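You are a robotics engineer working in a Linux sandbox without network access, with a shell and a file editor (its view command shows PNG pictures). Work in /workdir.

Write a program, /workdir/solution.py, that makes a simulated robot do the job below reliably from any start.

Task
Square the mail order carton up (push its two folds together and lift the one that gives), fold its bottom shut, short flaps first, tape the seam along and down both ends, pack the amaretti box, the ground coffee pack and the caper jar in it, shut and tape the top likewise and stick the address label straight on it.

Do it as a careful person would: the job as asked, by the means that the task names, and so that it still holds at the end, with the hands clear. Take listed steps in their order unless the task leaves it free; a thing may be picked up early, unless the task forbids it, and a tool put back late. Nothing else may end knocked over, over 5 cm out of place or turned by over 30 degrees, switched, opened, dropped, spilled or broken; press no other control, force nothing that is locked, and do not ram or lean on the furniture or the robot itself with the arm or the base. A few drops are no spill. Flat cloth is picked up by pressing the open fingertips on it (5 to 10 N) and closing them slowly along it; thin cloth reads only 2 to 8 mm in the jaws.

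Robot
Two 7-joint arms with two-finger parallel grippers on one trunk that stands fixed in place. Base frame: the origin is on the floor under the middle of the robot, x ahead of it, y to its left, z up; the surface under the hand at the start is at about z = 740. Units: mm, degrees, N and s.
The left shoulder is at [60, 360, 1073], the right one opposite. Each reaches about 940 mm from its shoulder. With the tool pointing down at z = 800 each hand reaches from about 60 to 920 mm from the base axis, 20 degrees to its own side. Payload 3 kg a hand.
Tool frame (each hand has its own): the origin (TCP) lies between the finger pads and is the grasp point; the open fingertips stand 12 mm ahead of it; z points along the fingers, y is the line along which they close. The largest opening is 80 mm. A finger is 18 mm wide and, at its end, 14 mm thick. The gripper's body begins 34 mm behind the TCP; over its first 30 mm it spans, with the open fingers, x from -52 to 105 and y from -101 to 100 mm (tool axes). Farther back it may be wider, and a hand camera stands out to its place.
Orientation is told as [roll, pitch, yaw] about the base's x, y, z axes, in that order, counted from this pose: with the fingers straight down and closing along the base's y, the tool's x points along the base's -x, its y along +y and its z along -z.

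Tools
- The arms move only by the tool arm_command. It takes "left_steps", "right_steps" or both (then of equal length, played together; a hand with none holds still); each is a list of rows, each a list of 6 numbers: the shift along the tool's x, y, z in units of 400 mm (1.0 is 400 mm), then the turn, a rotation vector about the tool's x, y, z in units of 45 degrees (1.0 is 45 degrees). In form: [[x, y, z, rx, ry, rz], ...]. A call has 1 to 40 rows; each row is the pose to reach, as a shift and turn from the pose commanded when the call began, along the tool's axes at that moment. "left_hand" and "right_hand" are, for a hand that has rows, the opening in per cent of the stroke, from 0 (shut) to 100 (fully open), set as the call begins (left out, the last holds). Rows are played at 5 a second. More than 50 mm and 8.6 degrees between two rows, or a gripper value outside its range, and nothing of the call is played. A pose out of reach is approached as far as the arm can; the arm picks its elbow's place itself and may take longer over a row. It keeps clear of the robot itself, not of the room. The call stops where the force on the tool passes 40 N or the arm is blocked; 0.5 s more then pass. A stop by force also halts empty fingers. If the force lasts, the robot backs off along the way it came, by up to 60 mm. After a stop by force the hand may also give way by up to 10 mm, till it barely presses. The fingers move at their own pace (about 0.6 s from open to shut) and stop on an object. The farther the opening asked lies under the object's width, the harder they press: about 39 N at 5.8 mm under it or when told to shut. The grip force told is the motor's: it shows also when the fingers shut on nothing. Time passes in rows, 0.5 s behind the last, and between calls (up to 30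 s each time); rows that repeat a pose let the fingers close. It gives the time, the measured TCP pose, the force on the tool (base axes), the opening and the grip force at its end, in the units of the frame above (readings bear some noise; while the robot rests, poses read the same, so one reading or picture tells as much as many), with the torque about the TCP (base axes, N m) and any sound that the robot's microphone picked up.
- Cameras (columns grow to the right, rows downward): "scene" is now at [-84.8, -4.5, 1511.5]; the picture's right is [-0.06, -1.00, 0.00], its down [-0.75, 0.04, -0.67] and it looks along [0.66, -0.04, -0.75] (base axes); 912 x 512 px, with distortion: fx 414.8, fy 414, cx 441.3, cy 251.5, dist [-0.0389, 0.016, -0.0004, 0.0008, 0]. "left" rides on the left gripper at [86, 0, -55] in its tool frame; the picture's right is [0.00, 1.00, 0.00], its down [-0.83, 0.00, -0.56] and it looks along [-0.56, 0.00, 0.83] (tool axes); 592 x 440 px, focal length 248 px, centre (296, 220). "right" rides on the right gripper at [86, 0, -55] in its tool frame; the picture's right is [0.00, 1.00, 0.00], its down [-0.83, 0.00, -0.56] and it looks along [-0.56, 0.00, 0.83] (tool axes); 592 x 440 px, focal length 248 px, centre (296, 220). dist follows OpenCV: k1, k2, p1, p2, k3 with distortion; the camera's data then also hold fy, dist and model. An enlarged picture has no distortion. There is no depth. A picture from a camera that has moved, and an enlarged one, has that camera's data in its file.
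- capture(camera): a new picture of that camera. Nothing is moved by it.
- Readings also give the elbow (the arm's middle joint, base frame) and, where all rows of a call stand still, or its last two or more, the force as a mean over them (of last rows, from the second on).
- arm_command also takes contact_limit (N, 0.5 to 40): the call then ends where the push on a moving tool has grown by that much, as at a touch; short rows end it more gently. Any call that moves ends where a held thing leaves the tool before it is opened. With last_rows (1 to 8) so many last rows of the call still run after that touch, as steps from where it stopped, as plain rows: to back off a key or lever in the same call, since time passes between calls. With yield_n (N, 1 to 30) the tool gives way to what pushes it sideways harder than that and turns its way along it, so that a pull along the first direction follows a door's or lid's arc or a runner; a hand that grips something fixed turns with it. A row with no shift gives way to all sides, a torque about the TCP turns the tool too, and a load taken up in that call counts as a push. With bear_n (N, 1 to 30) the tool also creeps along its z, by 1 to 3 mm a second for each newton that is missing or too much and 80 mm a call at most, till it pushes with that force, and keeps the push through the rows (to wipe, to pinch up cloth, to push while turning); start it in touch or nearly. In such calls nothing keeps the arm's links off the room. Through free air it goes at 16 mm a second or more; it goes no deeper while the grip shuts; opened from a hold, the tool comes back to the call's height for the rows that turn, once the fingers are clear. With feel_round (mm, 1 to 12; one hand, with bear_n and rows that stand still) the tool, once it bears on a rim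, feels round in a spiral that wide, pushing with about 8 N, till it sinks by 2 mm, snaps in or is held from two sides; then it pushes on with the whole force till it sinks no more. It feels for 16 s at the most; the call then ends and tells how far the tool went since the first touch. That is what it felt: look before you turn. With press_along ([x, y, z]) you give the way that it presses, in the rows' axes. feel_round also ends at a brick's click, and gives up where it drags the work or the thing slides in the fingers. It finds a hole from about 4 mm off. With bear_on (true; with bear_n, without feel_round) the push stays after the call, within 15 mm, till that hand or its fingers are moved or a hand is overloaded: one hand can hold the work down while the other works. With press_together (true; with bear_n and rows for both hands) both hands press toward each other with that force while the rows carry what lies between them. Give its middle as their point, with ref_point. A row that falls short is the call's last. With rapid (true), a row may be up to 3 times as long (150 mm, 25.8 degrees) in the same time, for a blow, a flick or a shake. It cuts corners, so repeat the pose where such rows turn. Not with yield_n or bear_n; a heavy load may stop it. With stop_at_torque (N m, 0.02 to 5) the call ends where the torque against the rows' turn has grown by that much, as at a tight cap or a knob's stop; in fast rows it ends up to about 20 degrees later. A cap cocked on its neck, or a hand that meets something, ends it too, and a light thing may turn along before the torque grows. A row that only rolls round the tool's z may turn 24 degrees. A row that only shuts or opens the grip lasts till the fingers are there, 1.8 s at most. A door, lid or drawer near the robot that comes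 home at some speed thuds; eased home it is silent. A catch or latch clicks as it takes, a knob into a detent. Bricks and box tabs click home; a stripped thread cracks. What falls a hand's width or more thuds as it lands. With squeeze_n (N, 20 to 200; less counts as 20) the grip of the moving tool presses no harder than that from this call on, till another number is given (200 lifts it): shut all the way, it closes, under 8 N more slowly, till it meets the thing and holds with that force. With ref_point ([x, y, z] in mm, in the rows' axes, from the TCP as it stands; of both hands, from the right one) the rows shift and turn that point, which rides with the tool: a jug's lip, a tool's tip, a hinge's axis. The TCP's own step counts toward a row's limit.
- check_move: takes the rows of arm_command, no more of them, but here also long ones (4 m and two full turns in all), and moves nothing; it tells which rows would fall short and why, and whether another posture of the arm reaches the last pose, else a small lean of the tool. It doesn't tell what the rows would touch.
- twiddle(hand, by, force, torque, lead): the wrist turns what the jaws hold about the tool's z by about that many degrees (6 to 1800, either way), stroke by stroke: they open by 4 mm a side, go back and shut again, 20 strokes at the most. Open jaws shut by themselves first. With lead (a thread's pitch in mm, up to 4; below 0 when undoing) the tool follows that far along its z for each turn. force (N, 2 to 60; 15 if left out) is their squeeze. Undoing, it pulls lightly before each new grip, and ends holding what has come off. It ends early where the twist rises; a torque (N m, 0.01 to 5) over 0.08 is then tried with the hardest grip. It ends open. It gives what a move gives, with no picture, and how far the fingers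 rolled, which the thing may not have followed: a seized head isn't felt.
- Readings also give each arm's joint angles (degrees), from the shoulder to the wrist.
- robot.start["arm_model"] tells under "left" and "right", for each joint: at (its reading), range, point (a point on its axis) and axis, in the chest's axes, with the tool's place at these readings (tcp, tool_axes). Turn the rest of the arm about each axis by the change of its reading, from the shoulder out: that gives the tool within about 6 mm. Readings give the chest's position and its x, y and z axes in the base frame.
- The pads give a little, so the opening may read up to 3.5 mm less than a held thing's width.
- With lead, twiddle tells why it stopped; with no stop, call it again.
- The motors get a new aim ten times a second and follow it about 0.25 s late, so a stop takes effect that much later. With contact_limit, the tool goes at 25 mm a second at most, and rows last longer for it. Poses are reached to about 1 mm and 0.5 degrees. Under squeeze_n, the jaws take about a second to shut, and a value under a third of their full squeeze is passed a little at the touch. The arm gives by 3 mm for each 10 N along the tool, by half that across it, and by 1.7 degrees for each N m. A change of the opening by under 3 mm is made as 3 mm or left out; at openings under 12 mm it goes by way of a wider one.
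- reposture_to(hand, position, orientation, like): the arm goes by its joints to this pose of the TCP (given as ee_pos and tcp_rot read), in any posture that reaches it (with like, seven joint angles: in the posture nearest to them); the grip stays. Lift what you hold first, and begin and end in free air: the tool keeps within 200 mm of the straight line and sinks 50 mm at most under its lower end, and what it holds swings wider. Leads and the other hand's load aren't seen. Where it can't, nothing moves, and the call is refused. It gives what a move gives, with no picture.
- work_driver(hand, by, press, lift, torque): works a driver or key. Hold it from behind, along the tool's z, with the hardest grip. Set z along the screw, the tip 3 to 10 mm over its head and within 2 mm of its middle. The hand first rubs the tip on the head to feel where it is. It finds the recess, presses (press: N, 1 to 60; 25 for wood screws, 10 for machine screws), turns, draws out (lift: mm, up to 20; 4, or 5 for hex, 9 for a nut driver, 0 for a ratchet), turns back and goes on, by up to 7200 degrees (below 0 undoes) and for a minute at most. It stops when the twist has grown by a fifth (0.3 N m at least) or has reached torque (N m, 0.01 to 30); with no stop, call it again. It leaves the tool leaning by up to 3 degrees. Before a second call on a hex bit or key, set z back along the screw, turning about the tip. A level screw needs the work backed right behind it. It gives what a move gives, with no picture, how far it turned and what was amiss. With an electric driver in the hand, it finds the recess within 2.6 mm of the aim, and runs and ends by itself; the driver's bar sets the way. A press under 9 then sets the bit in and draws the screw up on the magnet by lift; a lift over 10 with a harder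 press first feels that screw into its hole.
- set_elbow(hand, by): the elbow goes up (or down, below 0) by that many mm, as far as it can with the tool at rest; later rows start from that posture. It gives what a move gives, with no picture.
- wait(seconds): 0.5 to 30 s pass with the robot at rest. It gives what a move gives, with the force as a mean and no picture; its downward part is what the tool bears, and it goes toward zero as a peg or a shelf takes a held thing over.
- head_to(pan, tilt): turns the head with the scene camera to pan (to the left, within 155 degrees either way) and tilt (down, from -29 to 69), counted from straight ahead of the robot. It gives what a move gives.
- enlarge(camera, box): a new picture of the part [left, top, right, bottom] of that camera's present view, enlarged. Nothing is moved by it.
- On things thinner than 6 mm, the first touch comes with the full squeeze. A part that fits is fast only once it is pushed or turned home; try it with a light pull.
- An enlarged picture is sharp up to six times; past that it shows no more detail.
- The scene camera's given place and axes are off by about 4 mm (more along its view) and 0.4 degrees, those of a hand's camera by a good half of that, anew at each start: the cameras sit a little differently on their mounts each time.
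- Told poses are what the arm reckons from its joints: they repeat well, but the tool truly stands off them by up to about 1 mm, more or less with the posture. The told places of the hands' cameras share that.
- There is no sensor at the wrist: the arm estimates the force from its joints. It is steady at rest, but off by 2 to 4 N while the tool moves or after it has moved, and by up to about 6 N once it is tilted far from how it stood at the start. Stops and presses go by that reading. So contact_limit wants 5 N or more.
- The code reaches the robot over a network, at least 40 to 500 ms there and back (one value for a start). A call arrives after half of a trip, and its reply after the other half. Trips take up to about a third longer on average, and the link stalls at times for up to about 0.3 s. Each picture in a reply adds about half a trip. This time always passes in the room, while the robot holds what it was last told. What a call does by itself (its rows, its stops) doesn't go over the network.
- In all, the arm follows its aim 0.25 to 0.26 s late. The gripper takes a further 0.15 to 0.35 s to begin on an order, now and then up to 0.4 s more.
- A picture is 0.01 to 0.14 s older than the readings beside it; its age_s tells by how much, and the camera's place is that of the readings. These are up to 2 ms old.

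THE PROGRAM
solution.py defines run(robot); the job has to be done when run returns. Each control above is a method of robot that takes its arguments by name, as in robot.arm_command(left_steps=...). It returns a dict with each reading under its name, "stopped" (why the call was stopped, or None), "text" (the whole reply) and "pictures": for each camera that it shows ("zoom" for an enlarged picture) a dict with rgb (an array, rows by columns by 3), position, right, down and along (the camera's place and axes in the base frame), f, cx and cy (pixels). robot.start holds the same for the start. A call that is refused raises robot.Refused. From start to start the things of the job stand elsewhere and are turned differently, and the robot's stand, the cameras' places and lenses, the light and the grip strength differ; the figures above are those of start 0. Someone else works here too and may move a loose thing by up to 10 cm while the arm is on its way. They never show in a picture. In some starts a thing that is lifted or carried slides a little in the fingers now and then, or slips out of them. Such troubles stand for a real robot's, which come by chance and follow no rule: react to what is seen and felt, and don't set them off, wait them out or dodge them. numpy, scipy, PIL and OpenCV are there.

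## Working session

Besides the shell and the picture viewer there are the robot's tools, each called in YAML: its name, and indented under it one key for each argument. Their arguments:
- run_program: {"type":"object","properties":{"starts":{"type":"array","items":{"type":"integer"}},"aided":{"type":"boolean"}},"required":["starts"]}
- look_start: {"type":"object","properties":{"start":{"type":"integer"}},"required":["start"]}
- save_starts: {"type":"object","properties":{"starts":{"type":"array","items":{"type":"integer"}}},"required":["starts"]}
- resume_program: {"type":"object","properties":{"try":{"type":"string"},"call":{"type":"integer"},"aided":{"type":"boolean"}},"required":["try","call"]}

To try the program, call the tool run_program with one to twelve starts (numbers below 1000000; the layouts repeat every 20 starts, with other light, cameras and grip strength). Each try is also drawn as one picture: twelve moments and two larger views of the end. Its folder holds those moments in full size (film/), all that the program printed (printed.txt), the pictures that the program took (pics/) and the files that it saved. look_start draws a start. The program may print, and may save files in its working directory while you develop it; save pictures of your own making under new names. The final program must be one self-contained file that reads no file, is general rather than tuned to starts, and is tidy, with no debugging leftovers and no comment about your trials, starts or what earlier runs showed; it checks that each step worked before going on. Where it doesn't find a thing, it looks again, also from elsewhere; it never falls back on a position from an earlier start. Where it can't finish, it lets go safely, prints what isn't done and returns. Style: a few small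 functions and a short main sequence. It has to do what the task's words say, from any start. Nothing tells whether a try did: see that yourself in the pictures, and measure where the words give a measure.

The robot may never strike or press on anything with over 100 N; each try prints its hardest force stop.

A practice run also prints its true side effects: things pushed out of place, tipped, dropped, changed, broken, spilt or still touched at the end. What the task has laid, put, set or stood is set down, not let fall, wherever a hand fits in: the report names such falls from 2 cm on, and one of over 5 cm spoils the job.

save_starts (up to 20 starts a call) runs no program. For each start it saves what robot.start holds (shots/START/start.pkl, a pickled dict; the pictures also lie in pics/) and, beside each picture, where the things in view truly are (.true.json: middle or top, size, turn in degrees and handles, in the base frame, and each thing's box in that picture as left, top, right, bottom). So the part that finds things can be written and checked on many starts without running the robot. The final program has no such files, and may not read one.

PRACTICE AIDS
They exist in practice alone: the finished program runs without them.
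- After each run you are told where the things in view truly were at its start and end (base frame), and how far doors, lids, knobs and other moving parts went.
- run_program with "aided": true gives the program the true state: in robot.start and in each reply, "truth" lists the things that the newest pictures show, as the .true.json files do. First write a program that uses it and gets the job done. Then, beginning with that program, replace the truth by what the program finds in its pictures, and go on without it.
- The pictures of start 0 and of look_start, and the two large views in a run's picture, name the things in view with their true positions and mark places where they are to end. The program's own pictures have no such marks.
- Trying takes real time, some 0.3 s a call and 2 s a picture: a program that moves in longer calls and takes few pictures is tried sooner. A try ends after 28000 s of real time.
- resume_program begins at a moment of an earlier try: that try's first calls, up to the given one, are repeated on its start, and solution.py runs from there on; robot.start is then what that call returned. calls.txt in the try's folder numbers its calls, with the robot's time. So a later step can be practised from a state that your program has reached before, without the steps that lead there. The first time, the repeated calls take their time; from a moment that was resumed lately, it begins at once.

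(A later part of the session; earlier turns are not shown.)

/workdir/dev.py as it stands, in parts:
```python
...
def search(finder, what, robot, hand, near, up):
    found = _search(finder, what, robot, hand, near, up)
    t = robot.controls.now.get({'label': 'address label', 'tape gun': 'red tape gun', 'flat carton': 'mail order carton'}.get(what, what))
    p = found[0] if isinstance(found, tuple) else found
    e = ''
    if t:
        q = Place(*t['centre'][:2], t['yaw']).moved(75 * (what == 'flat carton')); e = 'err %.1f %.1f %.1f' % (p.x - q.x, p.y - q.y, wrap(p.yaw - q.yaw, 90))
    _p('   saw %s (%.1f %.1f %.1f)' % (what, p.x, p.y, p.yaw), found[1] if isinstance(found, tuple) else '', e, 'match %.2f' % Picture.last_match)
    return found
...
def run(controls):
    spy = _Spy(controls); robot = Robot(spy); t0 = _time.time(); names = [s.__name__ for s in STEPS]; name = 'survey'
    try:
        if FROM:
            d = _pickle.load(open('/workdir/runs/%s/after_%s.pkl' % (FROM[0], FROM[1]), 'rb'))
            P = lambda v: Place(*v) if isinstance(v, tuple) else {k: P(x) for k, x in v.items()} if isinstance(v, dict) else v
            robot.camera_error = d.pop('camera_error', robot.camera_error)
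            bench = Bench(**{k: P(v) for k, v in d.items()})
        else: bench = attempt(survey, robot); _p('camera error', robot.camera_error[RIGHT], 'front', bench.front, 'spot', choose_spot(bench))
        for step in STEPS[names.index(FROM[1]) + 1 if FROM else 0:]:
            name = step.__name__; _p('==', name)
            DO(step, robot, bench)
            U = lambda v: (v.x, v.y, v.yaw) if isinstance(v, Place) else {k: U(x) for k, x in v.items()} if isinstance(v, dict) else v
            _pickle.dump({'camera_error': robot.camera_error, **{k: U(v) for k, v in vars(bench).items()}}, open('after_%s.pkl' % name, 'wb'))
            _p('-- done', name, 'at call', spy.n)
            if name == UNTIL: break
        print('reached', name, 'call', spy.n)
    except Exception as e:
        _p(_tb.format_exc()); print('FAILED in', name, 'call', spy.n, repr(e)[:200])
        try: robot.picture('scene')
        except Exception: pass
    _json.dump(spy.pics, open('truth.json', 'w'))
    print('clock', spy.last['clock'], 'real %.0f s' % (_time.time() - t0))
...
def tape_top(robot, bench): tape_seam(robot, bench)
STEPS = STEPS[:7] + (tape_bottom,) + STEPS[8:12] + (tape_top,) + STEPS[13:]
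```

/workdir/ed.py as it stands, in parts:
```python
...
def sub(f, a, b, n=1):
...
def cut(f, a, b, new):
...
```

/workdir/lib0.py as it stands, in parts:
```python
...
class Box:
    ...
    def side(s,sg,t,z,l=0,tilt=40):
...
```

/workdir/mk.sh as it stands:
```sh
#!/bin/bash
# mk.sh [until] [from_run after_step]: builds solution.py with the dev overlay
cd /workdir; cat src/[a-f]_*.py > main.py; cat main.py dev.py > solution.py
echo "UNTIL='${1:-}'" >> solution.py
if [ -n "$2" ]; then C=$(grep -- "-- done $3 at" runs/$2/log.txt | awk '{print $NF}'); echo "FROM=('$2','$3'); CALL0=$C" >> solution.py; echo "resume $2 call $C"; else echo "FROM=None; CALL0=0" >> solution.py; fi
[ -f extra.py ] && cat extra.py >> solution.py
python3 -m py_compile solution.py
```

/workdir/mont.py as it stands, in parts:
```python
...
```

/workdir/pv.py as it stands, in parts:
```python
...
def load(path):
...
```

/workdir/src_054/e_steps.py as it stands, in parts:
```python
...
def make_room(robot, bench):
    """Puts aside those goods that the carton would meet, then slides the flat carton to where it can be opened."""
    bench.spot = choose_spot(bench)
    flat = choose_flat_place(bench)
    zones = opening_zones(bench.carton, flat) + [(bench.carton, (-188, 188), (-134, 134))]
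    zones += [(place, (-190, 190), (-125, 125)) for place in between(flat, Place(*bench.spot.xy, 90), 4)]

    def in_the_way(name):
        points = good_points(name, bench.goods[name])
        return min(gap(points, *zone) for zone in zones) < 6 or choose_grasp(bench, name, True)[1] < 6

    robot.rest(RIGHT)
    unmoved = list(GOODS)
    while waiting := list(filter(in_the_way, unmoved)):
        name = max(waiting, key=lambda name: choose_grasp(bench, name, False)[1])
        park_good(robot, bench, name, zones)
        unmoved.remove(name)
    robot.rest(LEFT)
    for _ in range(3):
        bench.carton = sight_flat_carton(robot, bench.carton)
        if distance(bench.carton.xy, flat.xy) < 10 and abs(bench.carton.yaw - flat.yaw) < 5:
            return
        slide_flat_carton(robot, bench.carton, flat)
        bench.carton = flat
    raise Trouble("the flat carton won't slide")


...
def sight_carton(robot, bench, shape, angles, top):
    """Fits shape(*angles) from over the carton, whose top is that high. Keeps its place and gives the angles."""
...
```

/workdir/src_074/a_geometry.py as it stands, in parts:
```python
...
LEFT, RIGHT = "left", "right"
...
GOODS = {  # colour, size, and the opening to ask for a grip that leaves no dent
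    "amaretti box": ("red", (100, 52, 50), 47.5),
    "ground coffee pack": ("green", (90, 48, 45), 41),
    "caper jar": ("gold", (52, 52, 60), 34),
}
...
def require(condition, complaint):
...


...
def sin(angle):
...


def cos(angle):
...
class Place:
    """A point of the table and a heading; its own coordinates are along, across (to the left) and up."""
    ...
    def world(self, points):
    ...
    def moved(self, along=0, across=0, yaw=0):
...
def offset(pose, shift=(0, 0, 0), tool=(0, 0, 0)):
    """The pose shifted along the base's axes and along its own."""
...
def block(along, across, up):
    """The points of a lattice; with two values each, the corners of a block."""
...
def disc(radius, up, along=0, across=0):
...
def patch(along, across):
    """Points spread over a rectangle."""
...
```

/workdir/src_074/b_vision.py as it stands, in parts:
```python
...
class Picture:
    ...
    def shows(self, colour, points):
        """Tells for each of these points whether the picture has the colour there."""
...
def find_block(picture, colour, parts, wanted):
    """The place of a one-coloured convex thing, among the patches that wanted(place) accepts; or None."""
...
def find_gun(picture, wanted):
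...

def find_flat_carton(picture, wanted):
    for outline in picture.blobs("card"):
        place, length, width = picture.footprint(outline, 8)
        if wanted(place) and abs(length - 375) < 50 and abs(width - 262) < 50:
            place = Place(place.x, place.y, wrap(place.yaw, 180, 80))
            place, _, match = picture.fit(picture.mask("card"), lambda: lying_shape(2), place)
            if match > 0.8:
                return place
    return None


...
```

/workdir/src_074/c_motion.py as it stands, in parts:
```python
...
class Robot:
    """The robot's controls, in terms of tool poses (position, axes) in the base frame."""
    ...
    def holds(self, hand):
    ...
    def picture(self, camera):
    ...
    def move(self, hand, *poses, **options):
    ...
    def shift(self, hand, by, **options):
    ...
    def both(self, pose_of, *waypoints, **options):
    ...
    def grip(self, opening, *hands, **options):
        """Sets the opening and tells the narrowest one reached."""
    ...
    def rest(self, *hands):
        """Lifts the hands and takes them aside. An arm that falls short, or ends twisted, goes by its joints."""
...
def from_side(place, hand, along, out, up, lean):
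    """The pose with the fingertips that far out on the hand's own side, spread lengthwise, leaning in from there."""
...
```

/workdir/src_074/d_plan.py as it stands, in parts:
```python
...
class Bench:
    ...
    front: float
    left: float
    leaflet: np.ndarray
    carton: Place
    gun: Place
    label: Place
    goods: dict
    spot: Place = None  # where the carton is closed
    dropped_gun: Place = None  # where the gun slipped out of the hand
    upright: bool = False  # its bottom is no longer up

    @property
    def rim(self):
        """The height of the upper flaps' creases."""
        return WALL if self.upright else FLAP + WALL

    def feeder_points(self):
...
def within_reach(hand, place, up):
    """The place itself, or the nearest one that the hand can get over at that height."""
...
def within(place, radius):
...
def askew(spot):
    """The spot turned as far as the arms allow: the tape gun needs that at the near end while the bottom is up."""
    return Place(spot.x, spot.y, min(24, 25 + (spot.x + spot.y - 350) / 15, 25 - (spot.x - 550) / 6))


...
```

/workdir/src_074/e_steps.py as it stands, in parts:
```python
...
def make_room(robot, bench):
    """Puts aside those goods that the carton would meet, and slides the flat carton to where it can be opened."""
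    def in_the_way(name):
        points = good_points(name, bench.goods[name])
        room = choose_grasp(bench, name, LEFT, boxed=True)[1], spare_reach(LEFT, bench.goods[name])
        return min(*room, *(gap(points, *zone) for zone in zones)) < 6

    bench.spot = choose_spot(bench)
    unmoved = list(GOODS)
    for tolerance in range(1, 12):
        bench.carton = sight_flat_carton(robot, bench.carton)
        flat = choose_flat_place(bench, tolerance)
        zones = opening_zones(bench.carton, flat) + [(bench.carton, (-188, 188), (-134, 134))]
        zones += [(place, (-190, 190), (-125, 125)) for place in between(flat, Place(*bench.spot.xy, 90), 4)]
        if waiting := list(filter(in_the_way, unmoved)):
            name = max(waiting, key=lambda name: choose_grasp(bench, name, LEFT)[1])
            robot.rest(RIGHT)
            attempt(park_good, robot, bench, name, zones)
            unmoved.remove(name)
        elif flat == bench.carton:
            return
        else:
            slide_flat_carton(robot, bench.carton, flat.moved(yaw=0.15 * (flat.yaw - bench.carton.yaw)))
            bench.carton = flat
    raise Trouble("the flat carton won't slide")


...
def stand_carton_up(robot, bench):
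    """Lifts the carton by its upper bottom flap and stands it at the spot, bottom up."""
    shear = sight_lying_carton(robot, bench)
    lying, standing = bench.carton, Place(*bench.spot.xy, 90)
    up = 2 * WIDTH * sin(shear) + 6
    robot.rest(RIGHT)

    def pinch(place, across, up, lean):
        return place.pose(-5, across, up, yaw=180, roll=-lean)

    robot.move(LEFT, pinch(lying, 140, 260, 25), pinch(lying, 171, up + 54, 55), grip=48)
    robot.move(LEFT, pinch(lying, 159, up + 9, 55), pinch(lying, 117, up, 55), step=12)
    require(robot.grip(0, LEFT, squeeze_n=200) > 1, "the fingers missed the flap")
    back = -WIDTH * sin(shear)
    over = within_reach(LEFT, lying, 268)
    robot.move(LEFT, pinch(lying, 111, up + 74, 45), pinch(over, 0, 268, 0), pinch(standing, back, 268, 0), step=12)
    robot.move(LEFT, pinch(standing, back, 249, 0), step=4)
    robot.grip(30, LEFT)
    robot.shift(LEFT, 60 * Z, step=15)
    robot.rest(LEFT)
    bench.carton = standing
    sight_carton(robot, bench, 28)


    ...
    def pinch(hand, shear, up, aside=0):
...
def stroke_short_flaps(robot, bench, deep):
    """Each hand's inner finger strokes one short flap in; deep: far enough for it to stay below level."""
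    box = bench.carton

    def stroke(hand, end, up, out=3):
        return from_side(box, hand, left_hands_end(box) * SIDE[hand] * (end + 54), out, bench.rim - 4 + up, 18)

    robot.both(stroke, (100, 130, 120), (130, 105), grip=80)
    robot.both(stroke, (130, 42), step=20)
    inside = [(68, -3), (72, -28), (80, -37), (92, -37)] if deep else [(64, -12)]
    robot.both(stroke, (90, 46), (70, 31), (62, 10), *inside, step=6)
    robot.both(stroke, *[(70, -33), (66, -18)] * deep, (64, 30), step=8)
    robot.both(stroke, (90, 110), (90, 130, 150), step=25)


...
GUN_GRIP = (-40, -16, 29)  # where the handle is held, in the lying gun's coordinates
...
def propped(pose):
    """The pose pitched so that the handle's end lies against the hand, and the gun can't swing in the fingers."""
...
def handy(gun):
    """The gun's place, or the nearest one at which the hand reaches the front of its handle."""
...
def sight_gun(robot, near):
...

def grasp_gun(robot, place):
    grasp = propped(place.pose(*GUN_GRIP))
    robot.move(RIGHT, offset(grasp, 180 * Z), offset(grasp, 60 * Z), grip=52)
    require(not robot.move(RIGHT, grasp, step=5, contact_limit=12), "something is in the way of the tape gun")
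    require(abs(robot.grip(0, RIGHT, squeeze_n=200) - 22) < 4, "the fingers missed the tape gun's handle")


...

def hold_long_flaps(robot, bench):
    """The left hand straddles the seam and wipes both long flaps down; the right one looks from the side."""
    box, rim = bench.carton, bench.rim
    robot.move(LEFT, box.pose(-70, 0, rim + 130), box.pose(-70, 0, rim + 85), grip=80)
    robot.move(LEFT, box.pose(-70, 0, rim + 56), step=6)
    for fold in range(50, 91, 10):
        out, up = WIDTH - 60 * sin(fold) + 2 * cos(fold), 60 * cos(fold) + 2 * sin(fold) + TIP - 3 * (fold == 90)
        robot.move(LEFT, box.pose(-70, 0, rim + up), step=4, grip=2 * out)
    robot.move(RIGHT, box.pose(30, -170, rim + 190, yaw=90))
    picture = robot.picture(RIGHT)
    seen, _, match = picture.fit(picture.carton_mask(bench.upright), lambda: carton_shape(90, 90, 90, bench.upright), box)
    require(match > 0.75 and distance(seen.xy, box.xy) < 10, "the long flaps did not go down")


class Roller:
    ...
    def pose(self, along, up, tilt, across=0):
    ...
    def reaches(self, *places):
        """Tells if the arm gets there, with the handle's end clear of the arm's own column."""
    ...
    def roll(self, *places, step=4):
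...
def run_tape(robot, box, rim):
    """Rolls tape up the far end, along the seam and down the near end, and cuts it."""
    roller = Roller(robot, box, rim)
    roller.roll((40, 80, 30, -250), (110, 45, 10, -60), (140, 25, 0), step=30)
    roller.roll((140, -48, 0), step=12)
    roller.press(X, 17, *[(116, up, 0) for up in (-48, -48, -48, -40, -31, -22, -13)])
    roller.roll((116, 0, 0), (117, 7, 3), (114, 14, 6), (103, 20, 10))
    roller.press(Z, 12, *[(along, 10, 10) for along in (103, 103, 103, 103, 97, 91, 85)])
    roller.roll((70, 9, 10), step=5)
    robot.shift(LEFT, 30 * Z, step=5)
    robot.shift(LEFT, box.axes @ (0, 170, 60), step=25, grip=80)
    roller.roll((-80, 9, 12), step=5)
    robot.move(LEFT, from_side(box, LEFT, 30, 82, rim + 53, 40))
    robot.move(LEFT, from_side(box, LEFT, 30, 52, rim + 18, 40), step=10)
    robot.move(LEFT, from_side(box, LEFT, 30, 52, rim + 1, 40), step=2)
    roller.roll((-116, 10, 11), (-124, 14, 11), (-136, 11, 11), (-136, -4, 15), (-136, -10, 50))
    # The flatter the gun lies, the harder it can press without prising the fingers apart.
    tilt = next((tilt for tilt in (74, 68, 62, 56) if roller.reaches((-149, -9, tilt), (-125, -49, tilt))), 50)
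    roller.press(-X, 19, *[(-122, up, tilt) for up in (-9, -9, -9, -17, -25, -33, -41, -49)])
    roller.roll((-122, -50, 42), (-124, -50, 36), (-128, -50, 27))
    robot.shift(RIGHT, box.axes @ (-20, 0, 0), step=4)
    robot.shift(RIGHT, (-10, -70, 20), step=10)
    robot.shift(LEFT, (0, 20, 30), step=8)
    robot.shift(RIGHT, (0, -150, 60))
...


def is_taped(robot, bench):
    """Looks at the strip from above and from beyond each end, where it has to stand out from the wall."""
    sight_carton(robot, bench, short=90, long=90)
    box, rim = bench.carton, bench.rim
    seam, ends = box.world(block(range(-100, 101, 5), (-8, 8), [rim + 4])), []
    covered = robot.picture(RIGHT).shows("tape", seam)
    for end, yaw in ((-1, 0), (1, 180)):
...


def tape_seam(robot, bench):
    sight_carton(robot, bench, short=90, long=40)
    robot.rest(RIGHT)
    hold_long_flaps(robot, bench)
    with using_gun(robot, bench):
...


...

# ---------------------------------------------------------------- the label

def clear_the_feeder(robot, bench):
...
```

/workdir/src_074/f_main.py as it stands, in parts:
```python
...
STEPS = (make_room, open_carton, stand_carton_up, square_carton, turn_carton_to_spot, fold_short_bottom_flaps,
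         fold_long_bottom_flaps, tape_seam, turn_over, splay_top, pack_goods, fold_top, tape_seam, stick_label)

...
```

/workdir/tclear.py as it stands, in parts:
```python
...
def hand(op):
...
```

```bash
cd /workdir
cat > /tmp/e1.py <<'E'
from ed import *
sub(V, '''def find_flat_carton(picture, wanted):''', '''def find_upturned_gun(picture, wanted):
    """The middle of the handle, heading for the nose, of a gun that lies with its plate over the hub."""
    handle = find_block(picture, "red", [block((-65, 65), (-10, 10), (20, 48))], wanted)
    for place in (handle, handle.moved(yaw=180)) if handle else ():
        if picture.shows("tape", place.world(disc(46, [50], 124, -27))).mean() > 0.3:
            return place
    return None


def find_flat_carton(picture, wanted):''')
sub(P, '''    dropped_gun: Place = None  # where the gun slipped out of the hand''', '''    stray_gun: Place = None  # where the gun lies since it slipped out of the hand''')
sub(E, '''    unmoved = list(GOODS)
    for tolerance in range(1, 12):''', '''    movable = list(GOODS) * 2
    for tolerance in range(1, 14):''')
sub(E, '''filter(in_the_way, unmoved)''', '''filter(in_the_way, movable)''')
sub(E, '''            unmoved.remove(name)''', '''            movable.remove(name)''')
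sub(E, '''    robot.move(LEFT, pinch(lying, 140, 260, 25), pinch(lying, 171, up + 54, 55), grip=48)
    robot.move(LEFT, pinch(lying, 159, up + 9, 55), pinch(lying, 117, up, 55), step=12)
''', '''    def way_in(lean):
        return [pinch(lying, 171, up + 54, lean), pinch(lying, 159, up + 9, lean), pinch(lying, 117, up, lean)]

    robot.move(LEFT, pinch(lying, 140, 260, 25), grip=48)
    lean = next((lean for lean in (55, 49) if robot.reaches(LEFT, *way_in(lean))), 43)
    robot.move(LEFT, *way_in(lean), step=12)
''')
sub(E, '''pinch(lying, 111, up + 74, 45)''', '''pinch(lying, 111, up + 74, lean - 10)''')
sub(E, '''    robot.both(stroke, (100, 130, 120), (130, 105), grip=80)
    robot.both(stroke, (130, 42), step=20)
''', '''    robot.both(stroke, (100, 130, 150), grip=80)
    robot.both(stroke, (130, 70, 90), (130, 62), (130, 42), step=20)
''')
cut(E, 'def grasp_gun(robot, place):', 'def hold_long_flaps', '''def grasp_gun(robot, grasp, squeeze=200):
    robot.move(RIGHT, offset(grasp, 180 * Z), offset(grasp, 60 * Z), grip=52)
    require(not robot.move(RIGHT, grasp, step=5, contact_limit=12), "something is in the way of the tape gun")
    require(abs(robot.grip(0, RIGHT, squeeze_n=squeeze) - 22) < 4, "the fingers missed the tape gun's handle")


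def release_gun(robot):
    robot.grip(52, RIGHT)
    robot.shift(RIGHT, 60 * Z, step=15)


def drag_gun(robot, start, end):
    """Slides the gun over the table by the rear of its handle."""
    grasp_gun(robot, propped(start.moved(-85).pose(*GUN_GRIP)))
    robot.shift(RIGHT, np.r_[end.xy - start.xy, 0], step=8)
    release_gun(robot)


def turn_gun_over(robot, handle, there):
    """Lets the gun swing down from its handle's end, leans the fingers along it, rolls it over and lays it there."""
    end = handle.moved(-45)
    grasp_gun(robot, end.pose(0, 0, 29), squeeze=20)
    robot.move(RIGHT, within_reach(RIGHT, end, 310).pose(0, 0, 310), step=15)
    robot.move(RIGHT, *[there.pose(-100, 0, 310, yaw, pitch=-45) for yaw in (0, 90, 180)], step=15)
    robot.move(RIGHT, *[there.pose(153 - 285 * cos(slope), -16, 29 + 285 * sin(slope), 180, pitch=-45)
                        for slope in range(55, -1, -5)], step=12)
    release_gun(robot)


def find_stray_gun(robot, bench):
    """Looks for the gun that slipped out, and turns it over if it fell on its other side."""
    def finder(picture):
        places = [find(picture, within(bench.stray_gun, 350)) for find in (find_gun, find_upturned_gun)]
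        return places if any(places) else None

    place, handle = search(finder, "tape gun", robot, RIGHT, bench.stray_gun.moved(-40), 280)
    if place is None:
        place = Place(*handy(bench.gun).xy, -30)
        turn_gun_over(robot, handle, place)
    bench.stray_gun = place
    robot.rest(RIGHT)


def take_gun(robot, bench):
    place = sight_gun(robot, bench.stray_gun or bench.gun)
    if not bench.stray_gun:
        bench.gun = place
    if handy(place) != place:
        drag_gun(robot, place, handy(place))
        place = sight_gun(robot, handy(place))
    grasp_gun(robot, propped(place.pose(*GUN_GRIP)))
    handle = place.world(patch((-130, -90), (-20, -12)) + 37 * Z)
    require(robot.picture(RIGHT).shows("red", handle).mean() > 0.5, "the tape gun has been moved")


def return_gun(robot, bench):
    grasp = propped(handy(bench.gun).pose(*GUN_GRIP))
    robot.move(RIGHT, offset(grasp, 130 * Z), offset(grasp, 30 * Z))
    robot.move(RIGHT, grasp, step=4, contact_limit=10)
    release_gun(robot)
    bench.stray_gun = None
    if handy(bench.gun) != bench.gun:
        drag_gun(robot, handy(bench.gun), bench.gun)
    robot.rest(RIGHT)


@contextmanager
def using_gun(robot, bench):
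    """Lifts the tape gun and lays it back, also after a trouble. If it slips out, it is looked for under the hand."""
    take_gun(robot, bench)
    try:
        robot.shift(RIGHT, 70 * Z, step=10)
        yield
        return_gun(robot, bench)
    except Trouble:
        if robot.holds(RIGHT):
            robot.shift(RIGHT, (0, -150, 120), step=20)
            return_gun(robot, bench)
        else:
            bench.stray_gun = Place(*robot.aim[RIGHT][0][:2])
        raise


''')
sub(E, '''    roller.roll((40, 80, 30, -250), (110, 45, 10, -60), (140, 25, 0), step=30)''',
 '''    roller.roll((40, 80 - rim, 45, -280), (40, 50, 30, -230), (110, 45, 10, -60), (140, 25, 0), step=30)''')
sub(E, '''def tape_seam(robot, bench):
''', '''def tape_seam(robot, bench):
    if bench.stray_gun:
        find_stray_gun(robot, bench)
''')
sub(E, '''# ---------------------------------------------------------------- the label
''', '''def slide_carton(robot, bench, there):
    """Takes the packed carton between the hands and slides it there."""
    def beside(hand, place, out, up):
        return from_side(place, hand, 0, out, up, 25)

    robot.both(beside, (bench.carton, 140, 230), grip=80)
    robot.both(beside, (bench.carton, 105, 90), step=20)
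    robot.both(beside, (bench.carton, 87.5, 90), (there, 87.5, 90), (there, 105, 95), step=6)
    robot.both(beside, (there, 140, 230), step=25)
    robot.rest(LEFT)
    bench.carton = there


def turn_carton_askew(robot, bench):
    sight_carton(robot, bench, short=90, long=40)
    slide_carton(robot, bench, askew(bench.spot))


# ---------------------------------------------------------------- the label
''')
cut(E, '''        robot.rest(RIGHT)
        robot.move(LEFT, from_side(box, LEFT, 0, 110, 200, 25), grip=80)''', '''        sight_carton(robot, bench, short=90, long=90)


def peel_label''', '''        slide_carton(robot, bench, there)
''')
sub(P, '''the tape gun needs that at the near end while the bottom is up."""''', '''the tape gun needs that at the carton's near end."""''')
sub(F, '''fold_long_bottom_flaps, tape_seam, turn_over, splay_top, pack_goods, fold_top, tape_seam, stick_label)''',
 '''fold_long_bottom_flaps, tape_seam, turn_over, splay_top, pack_goods, fold_top, turn_carton_askew, tape_seam,
         stick_label)''')
sub(F, 'for _ in range(3):', 'for _ in range(4):')
E
cat ed.py; python3 /tmp/e1.py; sed -i 's/STEPS\[8:12\] + (tape_top,) + STEPS\[13:\]/STEPS[8:13] + (tape_top,) + STEPS[14:]/' dev.py; grep -n "def clear_the_feeder" -A20 src/e_steps.py; grep -n "dropped_gun" src/*.py *.py | grep -v "^main\|^solution"; sed -n '/^== tape_top/,$p' runs/074_start28/log.txt | grep -n "TROUBLE\|let_go\|rest" | head -12 | cut -c1-200; cat pv.py
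```

```text
V, M, P, E, F, G = ['/workdir/src/%s.py' % n for n in ('b_vision', 'c_motion', 'd_plan', 'e_steps', 'f_main', 'a_geometry')]
def sub(f, a, b, n=1):
    s = open(f).read(); assert s.count(a) == n, (s.count(a), a); open(f, 'w').write(s.replace(a, b))
def cut(f, a, b, new):
    s = open(f).read(); i = s.index(a); j = s.index(b, i + 1) if b else len(s); open(f, 'w').write(s[:i] + new + s[j:])
658:def clear_the_feeder(robot, bench):
659-    """Pushes the carton to the right as far as the hand needs to get at the label."""
660-    sight_carton(robot, bench, short=90, long=90)
661-    box = bench.carton
662-    for shift in range(0, 200, 10):
663-        there = box.moved(0, -shift)
664-        points = there.world(patch((-114, 114), (-78, 78)))
665-        room = min(gap(points, bench.label, (-235, -57), (-50, 50)), gap(points, bench.label, (-150, -57), (-115, 0)))
666-        if room > 10 or gap(bench.gun_points(), there, (-114, 114), (-78, 78)) < 30:
667-            break
668-    if shift:
669-        slide_carton(robot, bench, there)
670-        sight_carton(robot, bench, short=90, long=90)
671-
672-
673-def peel_label(robot, bench):
674-    def finder(picture):
675-        return find_label(picture, within(bench.label, 200))
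676-    bench.label = search(finder, "label", robot, RIGHT, bench.label.moved(-40), 270)
677-
678-    def pinch(along, up):
5:[354] rest:472 t=863 r p[ 450.8 -561.  1097.2] r[0 0 0] F[ 0.1 -0.1 -0.1] T[ 3 -5  7] o80.0 g0 e1397 [-14 -20 -12 136  -4  64 -24] 
26:!! TROUBLE <run_path>.Trouble: the arm was stopped: stopped in row 5 (right hand): the held thing left the tool; the commanded pose is now the measured one
28:[373] let_go:482 t=904 l p[ 552.8 -126.5  872.8] r[ 0  0 12] F[-1.   0.2  5.4] T[ 7 11 -5] o46.1 g0 e1262  
29:[374] let_go:483 t=906 l p[ 552.9 -125.2  926.8] r[ 0  0 13] F[-0.8 -0.5  1. ] T[  0 -24  -5] o46.4 g0 e1283  
30:[375] let_go:482 t=909 r p[ 714.6 -639.   938.8] r[  0 -18  10] F[-0.3  0.5  0.6] T[-4 -2 -4] o12.2 g0 e1303  
31:[376] let_go:483 t=911 r p[ 701.1 -642.1  995.8] r[  0 -18  10] F[1.  1.  1.4] T[-8 14 -3] o12.2 g0 e1327  
32:[377] rest:472 t=915 l p[ 449.2  419.8 1100.4] r[0 0 0] F[0.6 0.3 0.8] T[  6 -11   4] o46.4 g0 e1389 [ -7 -28  -2 143  -1  66  -8] 
33:[378] rest:472 t=918 r p[ 451.4 -560.3 1099.2] r[0 0 0] F[-0.9  0.3  1.5] T[ -7 -15  -1] o12.2 g0 e1396 [-12 -21 -14 136  -6  64 -22] 
37:[381] rest:472 t=926 r p[ 450.4 -559.7 1099.9] r[0 0 0] F[0.6 0.2 1.5] T[-9 -2 -2] o12.2 g0 e1396 [-11 -21 -14 136  -6  65 -22] 
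58:!! TROUBLE <run_path>.Trouble: the tape gun is not to be seen
60:[402] let_go:482 t=961 l p[ 553.1 -126.6  870. ] r[ 0  0 13] F[-1.4 -0.6  5.4] T[  3 -14  14] o43.8 g0 e1262  
61:[403] let_go:483 t=963 l p[ 552.5 -125.5  922.6] r[ 0  0 13] F[0.4 0.3 0.2] T[ 6 14 -4] o44.2 g0 e1282  
import json,glob,sys
from PIL import Image
exec(''.join(open(f'/workdir/src/{f}.py').read() for f in ('a_geometry','b_vision','c_motion','d_plan','e_steps')))
np.set_printoptions(precision=2,suppress=True,linewidth=200)
def load(path):
    d=json.load(open(path.replace('.png','.json'))); d['rgb']=np.array(Image.open(path).convert('RGB'))
    return Picture(d,'scene' not in path)
PAL={'card':(200,160,90),'red':(255,0,0),'green':(0,200,0),'gold':(255,255,0),'white':(255,255,255),'table':(70,70,90),'tape':(255,120,0)}
def classes(p):
    o=np.zeros(p.open.shape+(3,),np.uint8)
    for c in PAL: o[p.mask(c)]=PAL.get(c,(0,255,255))
    return o
```

```bash
cd /workdir && sed -i "s/robot.camera_error = d.pop('camera_error', robot.camera_error)/robot.camera_error = d.pop('camera_error', robot.camera_error); d.pop('dropped_gun', None)/" dev.py && python3 - <<'E'
from pv import *
for c in (392,394,396,398,400):
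    try: p=load('runs/074_start28/p%d_right.png'%c)
    except Exception as e: print(c,e); continue
    w=within(Place(714,-639),350)
    print(c,find_gun(p,w),find_upturned_gun(p,w))
import json
T=json.load(open('runs/074_start28/truth.json')); print(T['392'].get('red tape gun'))
E
cat > extra.py <<'E'
CALL0 = 378
_ask = turn_carton_askew
def turn_carton_askew(robot, bench):
    bench.stray_gun = Place(714.6, -639); _ask(robot, bench)
STEPS = STEPS[:12] + (turn_carton_askew,) + STEPS[13:]
E
./mk.sh stick_label 074_start28 fold_top; grep -n "^378\|^ *378" runs/074_start28/calls.txt | cut -c1-100
```

```text
392 None Place(x=np.float64(655.826171875), y=np.float64(-715.7371826171875), yaw=np.float64(38.32139434814454))
394 None None
396 None Place(x=np.float64(657.381103515625), y=np.float64(-712.7394409179688), yaw=np.float64(37.45362701416019))
398 None Place(x=np.float64(654.9828491210938), y=np.float64(-719.4407348632812), yaw=np.float64(39.1798080444336))
400 None None
None
resume 074_start28 call 351
378:378 917.9 s arm_command
```

resume_program:
  try: "074_start28"
  call: 378
  aided: true

```text
start 28: the program ran to its end; ended at 940 s after 10 calls; force stops 0; side effects: none; picture: runs/075_start28/film.png
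truly, at the start (base frame, mm): mail order carton middle [657.0, -198.0, 742.0], turned -85.0 degrees; amaretti box middle [659.0, 48.0, 765.0], turned -64.0 degrees; mail order carton inside top [607.0, -203.0, 818.0], turned -85.0 degrees; ground coffee pack middle [708.0, 192.0, 762.0], turned -97.0 degrees; caper jar middle [599.0, 250.0, 770.0], turned -39.0 degrees; address label middle [829.0, 116.0, 815.0], turned -104.0 degrees; mail order carton front bottom flap middle [563.0, -207.0, 742.0], turned to 0.0 degrees (shut 90.0, open 0.0); mail order carton left bottom flap middle [564.0, -172.0, 748.0], turned to 0.0 degrees (shut 90.0, open 0.0); mail order carton back bottom flap middle [577.0, -356.0, 751.0], turned to 0.0 degrees (shut 90.0, open 0.0); mail order carton left wall middle [653.0, -163.0, 748.0], turned to 2.0 degrees (shut 90.0, open 0.0); label feeder middle [855.0, 110.0, 777.0], turned -104.0 degrees; mail order carton back wall middle [671.0, -347.0, 751.0], turned to 178.0 degrees (shut 90.0, open 0.0); mail order carton left top flap middle [743.0, -155.0, 748.0], turned to 0.0 degrees (shut 90.0, open 0.0); mail order carton front top flap middle [750.0, -189.0, 742.0], turned to 0.0 degrees (shut 90.0, open 0.0); mail order carton back top flap middle [764.0, -339.0, 751.0], turned to 0.0 degrees (shut 90.0, open 0.0)
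truly, at the end (base frame, mm): mail order carton middle [604.0, -38.0, 797.0], turned 13.0 degrees; amaretti box middle [573.0, -108.0, 772.0], turned -170.0 degrees; mail order carton inside top [622.0, -113.0, 748.0], turned 13.0 degrees; ground coffee pack middle [678.0, -82.0, 770.0], turned 14.0 degrees; caper jar middle [643.0, -155.0, 773.0], turned -75.0 degrees; address label middle [829.0, 116.0, 815.0], turned -104.0 degrees; red tape gun middle [754.0, -638.0, 769.0], turned 22.0 degrees
truly, parts that move: mail order carton front bottom flap turns from 90 (shut) to 0 (open) degrees: 0 at the start, -2.2 to 90.4 on the way, 90 at the end; mail order carton left bottom flap turns from 90 (shut) to 0 (open) degrees: 0 at the start, -0.2 to 172 on the way, 89.7 at the end; mail order carton back bottom flap turns from 90 (shut) to 0 (open) degrees: 0 at the start, -15.7 to 90.3 on the way, 90 at the end; mail order carton left wall turns from 90 (shut) to 0 (open) degrees: 2 at the start, 2 to 135 on the way, 87.5 at the end; mail order carton back wall turns from 90 (shut) to 0 (open) degrees: 178 at the start, 45 to 178 on the way, 92.5 at the end; mail order carton left top flap turns from 90 (shut) to 0 (open) degrees: 0 at the start, -1.7 to 112.7 on the way, 88.6 at the end; mail order carton front top flap turns from 90 (shut) to 0 (open) degrees: 0 at the start, -103.5 to 90.3 on the way, 47.5 at the end; mail order carton back top flap turns from 90 (shut) to 0 (open) degrees: 0 at the start, -104.2 to 90.3 on the way, 47.2 at the end
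FAILED in tape_top call 387 AttributeError("'list' object has no attribute 'x'")
clock 938.3 real 17 s
```

```bash
cd /workdir && cat runs/075_start28/log.txt | cut -c1-220 | head -30; ls runs/075_start28; python3 mont.py v/m.png 2 600 runs/075_start28/p387_right.png runs/075_start28/p388_scene.png
```

```text
== turn_carton_askew
[379] search:566 t=917 r p[ 567.1 -121.5 1138.6] r[ 0  1 13] F[ 0.  -0.4  1.4] T[ 3 -7 -1] o12.2 g0 e1389  
[380] picture right bbf=90 btf=47 bw=92 fbf=90 ftf=47 lbf=89 ltf=88 lw=87 rbf=89 rtf=88 I[621.0, -112.0, 748.0] 12.0 
   saw carton (623.5 -110.0 12.2) [91.8 90.  46. ]  match 0.98
[381] slide_carton:1365 t=922 l p[591.5  32.1 982.3] r[  0 -25 -78] F[ 0.2 -0.1 -1.4] T[ -6 -20  -5] o80.0 g0 e1362 | r p[ 653.4 -250.6  981.6] r[  0 -25 102] F[ 0.5 -0.6  2.4] T[-2 12 -3] o80.0 g0 e1350  
[382] slide_carton:1366 t=925 l p[598.9  -3.2 842.9] r[  0 -25 -78] F[ 0.4 -0.6 -2.3] T[ -5  10 -19] o80.0 g0 e1296 | r p[ 645.1 -215.7  842.5] r[  0 -26 102] F[-1.2 -0.1  2.8] T[-13  -2 -17] o80.0 g0 e1303  
[383] slide_carton:1367 t=928 l p[587.2  -8.9 847.8] r[  0 -25 -76] F[ 0.3 -0.3 -1.1] T[  8 -19  -4] o80.0 g0 e1302 | r p[ 640.4 -220.5  846.5] r[  0 -25 104] F[-1.6  0.7  1.8] T[ -3  -8 -10] o80.0 g0 e1307  
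[384] slide_carton:1368 t=930 l p[578.   25.4 982.5] r[  0 -25 -76] F[-0.6 -0.2 -2.2] T[ -2 -18 -24] o80.0 g0 e1366 | r p[ 648.9 -255.3  981.5] r[  0 -25 104] F[-1.  -1.4  0.7] T[ 8 -8 -7] o80.0 g0 e1351  
[385] rest:483 t=934 l p[ 450.1  420.7 1100.3] r[0 0 0] F[-1.4 -0.2  1. ] T[ -2 -23   3] o80.0 g0 e1389 [ -9 -28   0 143   0  66  -9] 
-- done turn_carton_askew at call 385
== tape_top
[386] search:566 t=938 r p[ 673.3 -638.8 1019. ] r[0 0 0] F[-0.2  0.9  0.9] T[-15  -3  -8] o80.0 g0 e1323  
[387] picture right I[622.0, -113.0, 748.0] 13.0 
   shows tape 0.17 (4)
   shows tape 0.00 (0)
Traceback (most recent call last):
  File "solution.py", line 1551, in run
    DO(step, robot, bench)
    ~~^^^^^^^^^^^^^^^^^^^^
  File "solution.py", line 1563, in DO
    def DO(step, robot, bench): attempt(step, robot, bench) if RETRY else step(robot, bench)
                                ~~~~~~~^^^^^^^^^^^^^^^^^^^^
  File "solution.py", line 1470, in attempt
    return step(robot, *arguments)
  File "solution.py", line 1582, in tape_top
    def tape_top(robot, bench): tape_seam(robot, bench)
                                ~~~~~~~~~^^^^^^^^^^^^^^
  File "solution.py", line 1252, in tape_seam
    find_stray_gun(robot, bench)
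    ~~~~~~~~~~~~~~^^^^^^^^^^^^^^
after_turn_carton_askew.pkl
calls.txt
film
film.png
log.txt
p380_right.json
p380_right.png
p387_right.json
p387_right.png
p388_scene.json
p388_scene.png
pics
printed.txt
solution.py
truth.json
```

View /workdir/v/m.png

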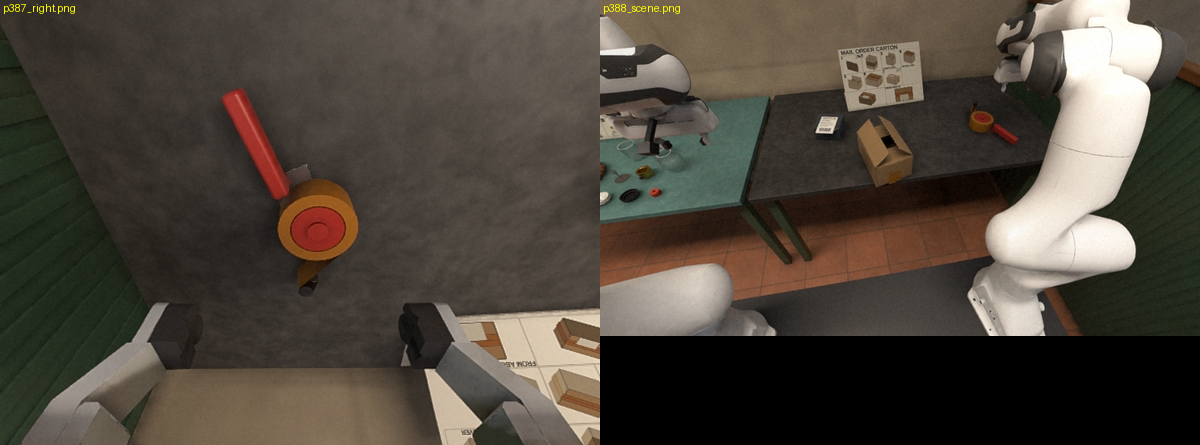

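```bash
cd /workdir && python3 - <<'E'
from ed import *
sub('/workdir/dev.py', "    p = found[0] if isinstance(found, tuple) else found\n", "    p = found[0] if isinstance(found, tuple) else (found[0] or found[1]) if isinstance(found, list) else found\n")
E
cat > extra.py <<'E'
CALL0 = 378
RETRY = False
_ask = turn_carton_askew
def turn_carton_askew(robot, bench):
    g = sight_gun(robot, Place(714.6, -639)); turn_gun_over(robot, g.moved(-87.5, -16), Place(740, -620, 20)); robot.rest(RIGHT); robot.picture('scene')
    bench.stray_gun = Place(714.6, -639)
STEPS = STEPS[:12] + (turn_carton_askew,) + STEPS[13:]
E
./mk.sh stick_label 074_start28 fold_top
```

```text
resume 074_start28 call 351
```

resume_program:
  try: "074_start28"
  call: 378
  aided: true

```text
start 28: the program ran to its end; ended at 930 s after 7 calls; force stops 0; side effects: none; picture: runs/076_start28/film.png
truly, at the start (base frame, mm): mail order carton middle [657.0, -198.0, 742.0], turned -85.0 degrees; amaretti box middle [659.0, 48.0, 765.0], turned -64.0 degrees; mail order carton inside top [607.0, -203.0, 818.0], turned -85.0 degrees; ground coffee pack middle [708.0, 192.0, 762.0], turned -97.0 degrees; caper jar middle [599.0, 250.0, 770.0], turned -39.0 degrees; address label middle [829.0, 116.0, 815.0], turned -104.0 degrees; mail order carton front bottom flap middle [563.0, -207.0, 742.0], turned to 0.0 degrees (shut 90.0, open 0.0); mail order carton left bottom flap middle [564.0, -172.0, 748.0], turned to 0.0 degrees (shut 90.0, open 0.0); mail order carton back bottom flap middle [577.0, -356.0, 751.0], turned to 0.0 degrees (shut 90.0, open 0.0); mail order carton left wall middle [653.0, -163.0, 748.0], turned to 2.0 degrees (shut 90.0, open 0.0);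 label feeder middle [855.0, 110.0, 777.0], turned -104.0 degrees; mail order carton back wall middle [671.0, -347.0, 751.0], turned to 178.0 degrees (shut 90.0, open 0.0); mail order carton left top flap middle [743.0, -155.0, 748.0], turned to 0.0 degrees (shut 90.0, open 0.0); mail order carton front top flap middle [750.0, -189.0, 742.0], turned to 0.0 degrees (shut 90.0, open 0.0); mail order carton back top flap middle [764.0, -339.0, 751.0], turned to 0.0 degrees (shut 90.0, open 0.0)
truly, at the end (base frame, mm): mail order carton middle [606.0, -37.0, 797.0], turned 12.0 degrees; caper jar middle [642.0, -154.0, 773.0], turned -76.0 degrees; address label middle [829.0, 116.0, 815.0], turned -104.0 degrees; red tape gun middle [725.0, -671.0, 769.0], turned 13.0 degrees
truly, parts that move: mail order carton front bottom flap turns from 90 (shut) to 0 (open) degrees: 0 at the start, 0 to 0 on the way, 0 at the end; mail order carton left bottom flap turns from 90 (shut) to 0 (open) degrees: 0 at the start, 0 to 0 on the way, 0 at the end; mail order carton back bottom flap turns from 90 (shut) to 0 (open) degrees: 0 at the start, 0 to 0 on the way, 0 at the end; mail order carton left wall turns from 90 (shut) to 0 (open) degrees: 2 at the start, 2 to 2 on the way, 2 at the end; mail order carton back wall turns from 90 (shut) to 0 (open) degrees: 178 at the start, 178 to 178 on the way, 178 at the end; mail order carton left top flap turns from 90 (shut) to 0 (open) degrees: 0 at the start, 0 to 0 on the way, 0 at the end; mail order carton front top flap turns from 90 (shut) to 0 (open) degrees: 0 at the start, 0 to 0 on the way, 0 at the end; mail order carton back top flap turns from 90 (shut) to 0 (open) degrees: 0 at the start, 0 to 0 on the way,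 0 at the end
FAILED in turn_carton_askew call 384 Trouble('the arm was stopped: stopped in row 12 (right hand): the held thing left the tool; the commanded pose is now the measured one')
clock 929.1 real 14 s
```

```bash
cd /workdir && head -12 runs/076_start28/log.txt | cut -c1-250; ls runs/076_start28/film
```

```text
== turn_carton_askew
[379] search:566 t=916 r p[ 673.3 -638.2 1019.5] r[0 0 0] F[-1.1 -0.5  3.2] T[  7 -10   4] o12.2 g0 e1323  
[380] picture right  
   saw tape gun (756.4 -637.1 23.4)  err 2.4 0.9 1.4 match 0.69
[381] grasp_gun:1070 t=919 r p[ 639.  -703.   827.9] r[ 0  0 23] F[1.1 1.  0.2] T[-10  13  -3] o51.8 g0 e1261  
[382] grasp_gun:1071 t=922 r p[ 638.5 -702.6  767.4] r[ 0  0 23] F[2.  0.8 2.9] T[-22  20   1] o51.8 g0 e1228  
[383] grasp_gun:1072 t=926 r p[ 638.8 -703.   767.6] r[ 0  0 23] F[2.9 0.4 2.6] T[-32  13 -19] o22.1 g18 e1228  
[384] turn_gun_over:1091 t=929 r p[ 639.2 -703.   931.3] r[ 0  0 23] F[-0.7 -1.4  0. ] T[ 6 -6 -4] o8.6 g0 e1303  
Traceback (most recent call last):
  File "solution.py", line 1551, in run
    DO(step, robot, bench)
    ~~^^^^^^^^^^^^^^^^^^^^
00_912s.png
01_912s.png
02_912s.png
03_929s.png
04_929s.png
05_929s.png
06_929s.png
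07_929s.png
08_929s.png
09_930s.png
10_930s.png
11_930s.png
```

```bash
cd /workdir && cat > extra.py <<'E'
RETRY = False
_ask = turn_carton_askew
_move = Robot.move
def turn_carton_askew(robot, bench):
    _ask(robot, bench)
    g = sight_gun(robot, bench.gun)
    def mv(s, hand, *poses, **o):
        r = False
        if o.get('step') in (15, 12):
            for p in poses: r = _move(s, hand, p, **o); s.picture('scene') if o['step'] == 15 else None
            return r
        return _move(s, hand, *poses, **o)
    Robot.move = mv
    turn_gun_over(robot, g.moved(-87.5, -16), Place(g.x - 20, g.y, 10)); Robot.move = _move
    robot.rest(RIGHT); robot.picture('scene')
    bench.stray_gun = g.moved(-40)
STEPS = STEPS[:12] + (turn_carton_askew,) + STEPS[13:]
E
./mk.sh stick_label 074_start26 fold_top
```

```text
resume 074_start26 call 331
```

resume_program:
  try: "074_start26"
  call: 331
  aided: true

```text
start 26: the program ran to its end; ended at 820 s after 47 calls; force stops 0; side effects: ground coffee pack was let fall 3 cm into its place; picture: runs/077_start26/film.png
truly, at the start (base frame, mm): mail order carton middle [618.0, -215.0, 742.0], turned -107.0 degrees; amaretti box middle [522.0, 37.0, 765.0], turned -124.0 degrees; mail order carton inside top [570.0, -200.0, 818.0], turned -107.0 degrees; ground coffee pack middle [553.0, 217.0, 762.0], turned -10.0 degrees; caper jar middle [698.0, 210.0, 770.0], turned -43.0 degrees; address label middle [755.0, 39.0, 815.0], turned -96.0 degrees; mail order carton back bottom flap middle [484.0, -331.0, 751.0], turned to 0.0 degrees (shut 90.0, open 0.0); mail order carton right bottom flap middle [478.0, -366.0, 744.0], turned to -0.0 degrees (shut 90.0, open 0.0); mail order carton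 back wall middle [574.0, -358.0, 751.0], turned to 178.0 degrees (shut 90.0, open 0.0); mail order carton front bottom flap middle [528.0, -188.0, 742.0], turned to 0.0 degrees (shut 90.0, open 0.0); mail order carton left bottom flap middle [542.0, -155.0, 748.0], turned to 0.0 degrees (shut 90.0, open 0.0); label feeder middle [781.0, 36.0, 777.0], turned -96.0 degrees; mail order carton left wall middle [628.0, -181.0, 748.0], turned to 2.0 degrees (shut 90.0, open 0.0); mail order carton back top flap middle [664.0, -386.0, 751.0], turned to 0.0 degrees (shut 90.0, open 0.0); mail order carton front top flap middle [707.0, -242.0, 742.0], turned to 0.0 degrees (shut 90.0, open 0.0); mail order carton left top flap middle [714.0, -207.0, 748.0], turned to 0.0 degrees (shut 90.0, open 0.0)
truly, at the end (base frame, mm): mail order carton middle [520.0, -99.0, 797.0], turned 22.0 degrees; amaretti box middle [497.0, -178.0, 772.0], turned -159.0 degrees; mail order carton inside top [548.0, -170.0, 748.0], turned 22.0 degrees; ground coffee pack middle [600.0, -135.0, 770.0], turned 21.0 degrees; caper jar middle [577.0, -210.0, 773.0], turned -68.0 degrees; address label middle [755.0, 39.0, 815.0], turned -96.0 degrees; red tape gun middle [683.0, -661.0, 789.0], turned -109.0 degrees; carton leaflet middle [876.0, -297.0, 873.0], turned -87.0 degrees; mail order carton back wall middle [583.0, -239.0, 797.0], turned to 92.5 degrees (shut 90.0, open 0.0); mail order carton back top flap middle [572.0, -213.0, 879.0], turned to 47.1 degrees (shut 90.0, open 0.0); mail order carton left top flap middle [482.0, -195.0, 850.0], turned to 88.4 degrees (shut 90.0, open 0.0)
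truly, parts that move: mail order carton back bottom flap turns from 90 (shut) to 0 (open) degrees: 0 at the start, -12.1 to 90.4 on the way, 90 at the end; mail order carton right bottom flap turns from 90 (shut) to 0 (open) degrees: -0 at the start, -0.1 to 168.1 on the way, 89.7 at the end; mail order carton back wall turns from 90 (shut) to 0 (open) degrees: 178 at the start, 78.9 to 178 on the way, 92.5 at the end; mail order carton front bottom flap turns from 90 (shut) to 0 (open) degrees: 0 at the start, -2.1 to 90.4 on the way, 90 at the end; mail order carton left bottom flap turns from 90 (shut) to 0 (open) degrees: 0 at the start, 0 to 169.6 on the way, 89.7 at the end; mail order carton left wall turns from 90 (shut) to 0 (open) degrees: 2 at the start, 2 to 101.1 on the way, 87.5 at the end; mail order carton back top flap turns from 90 (shut) to 0 (open) degrees: 0 at the start, -105 to 90.3 on the way, 47.1 at the end; mail order carton front top flap turns from 90 (shut) to 0 (open) degrees: 0 at the start, -105.1 to 90.3 on the way, 37.4 at the end
FAILED in tape_top call 377 Trouble('the arm was stopped: stopped in row 23 (right hand): the held thing left the tool; the commanded pose is now the measured one')
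clock 820.3 real 90 s
```

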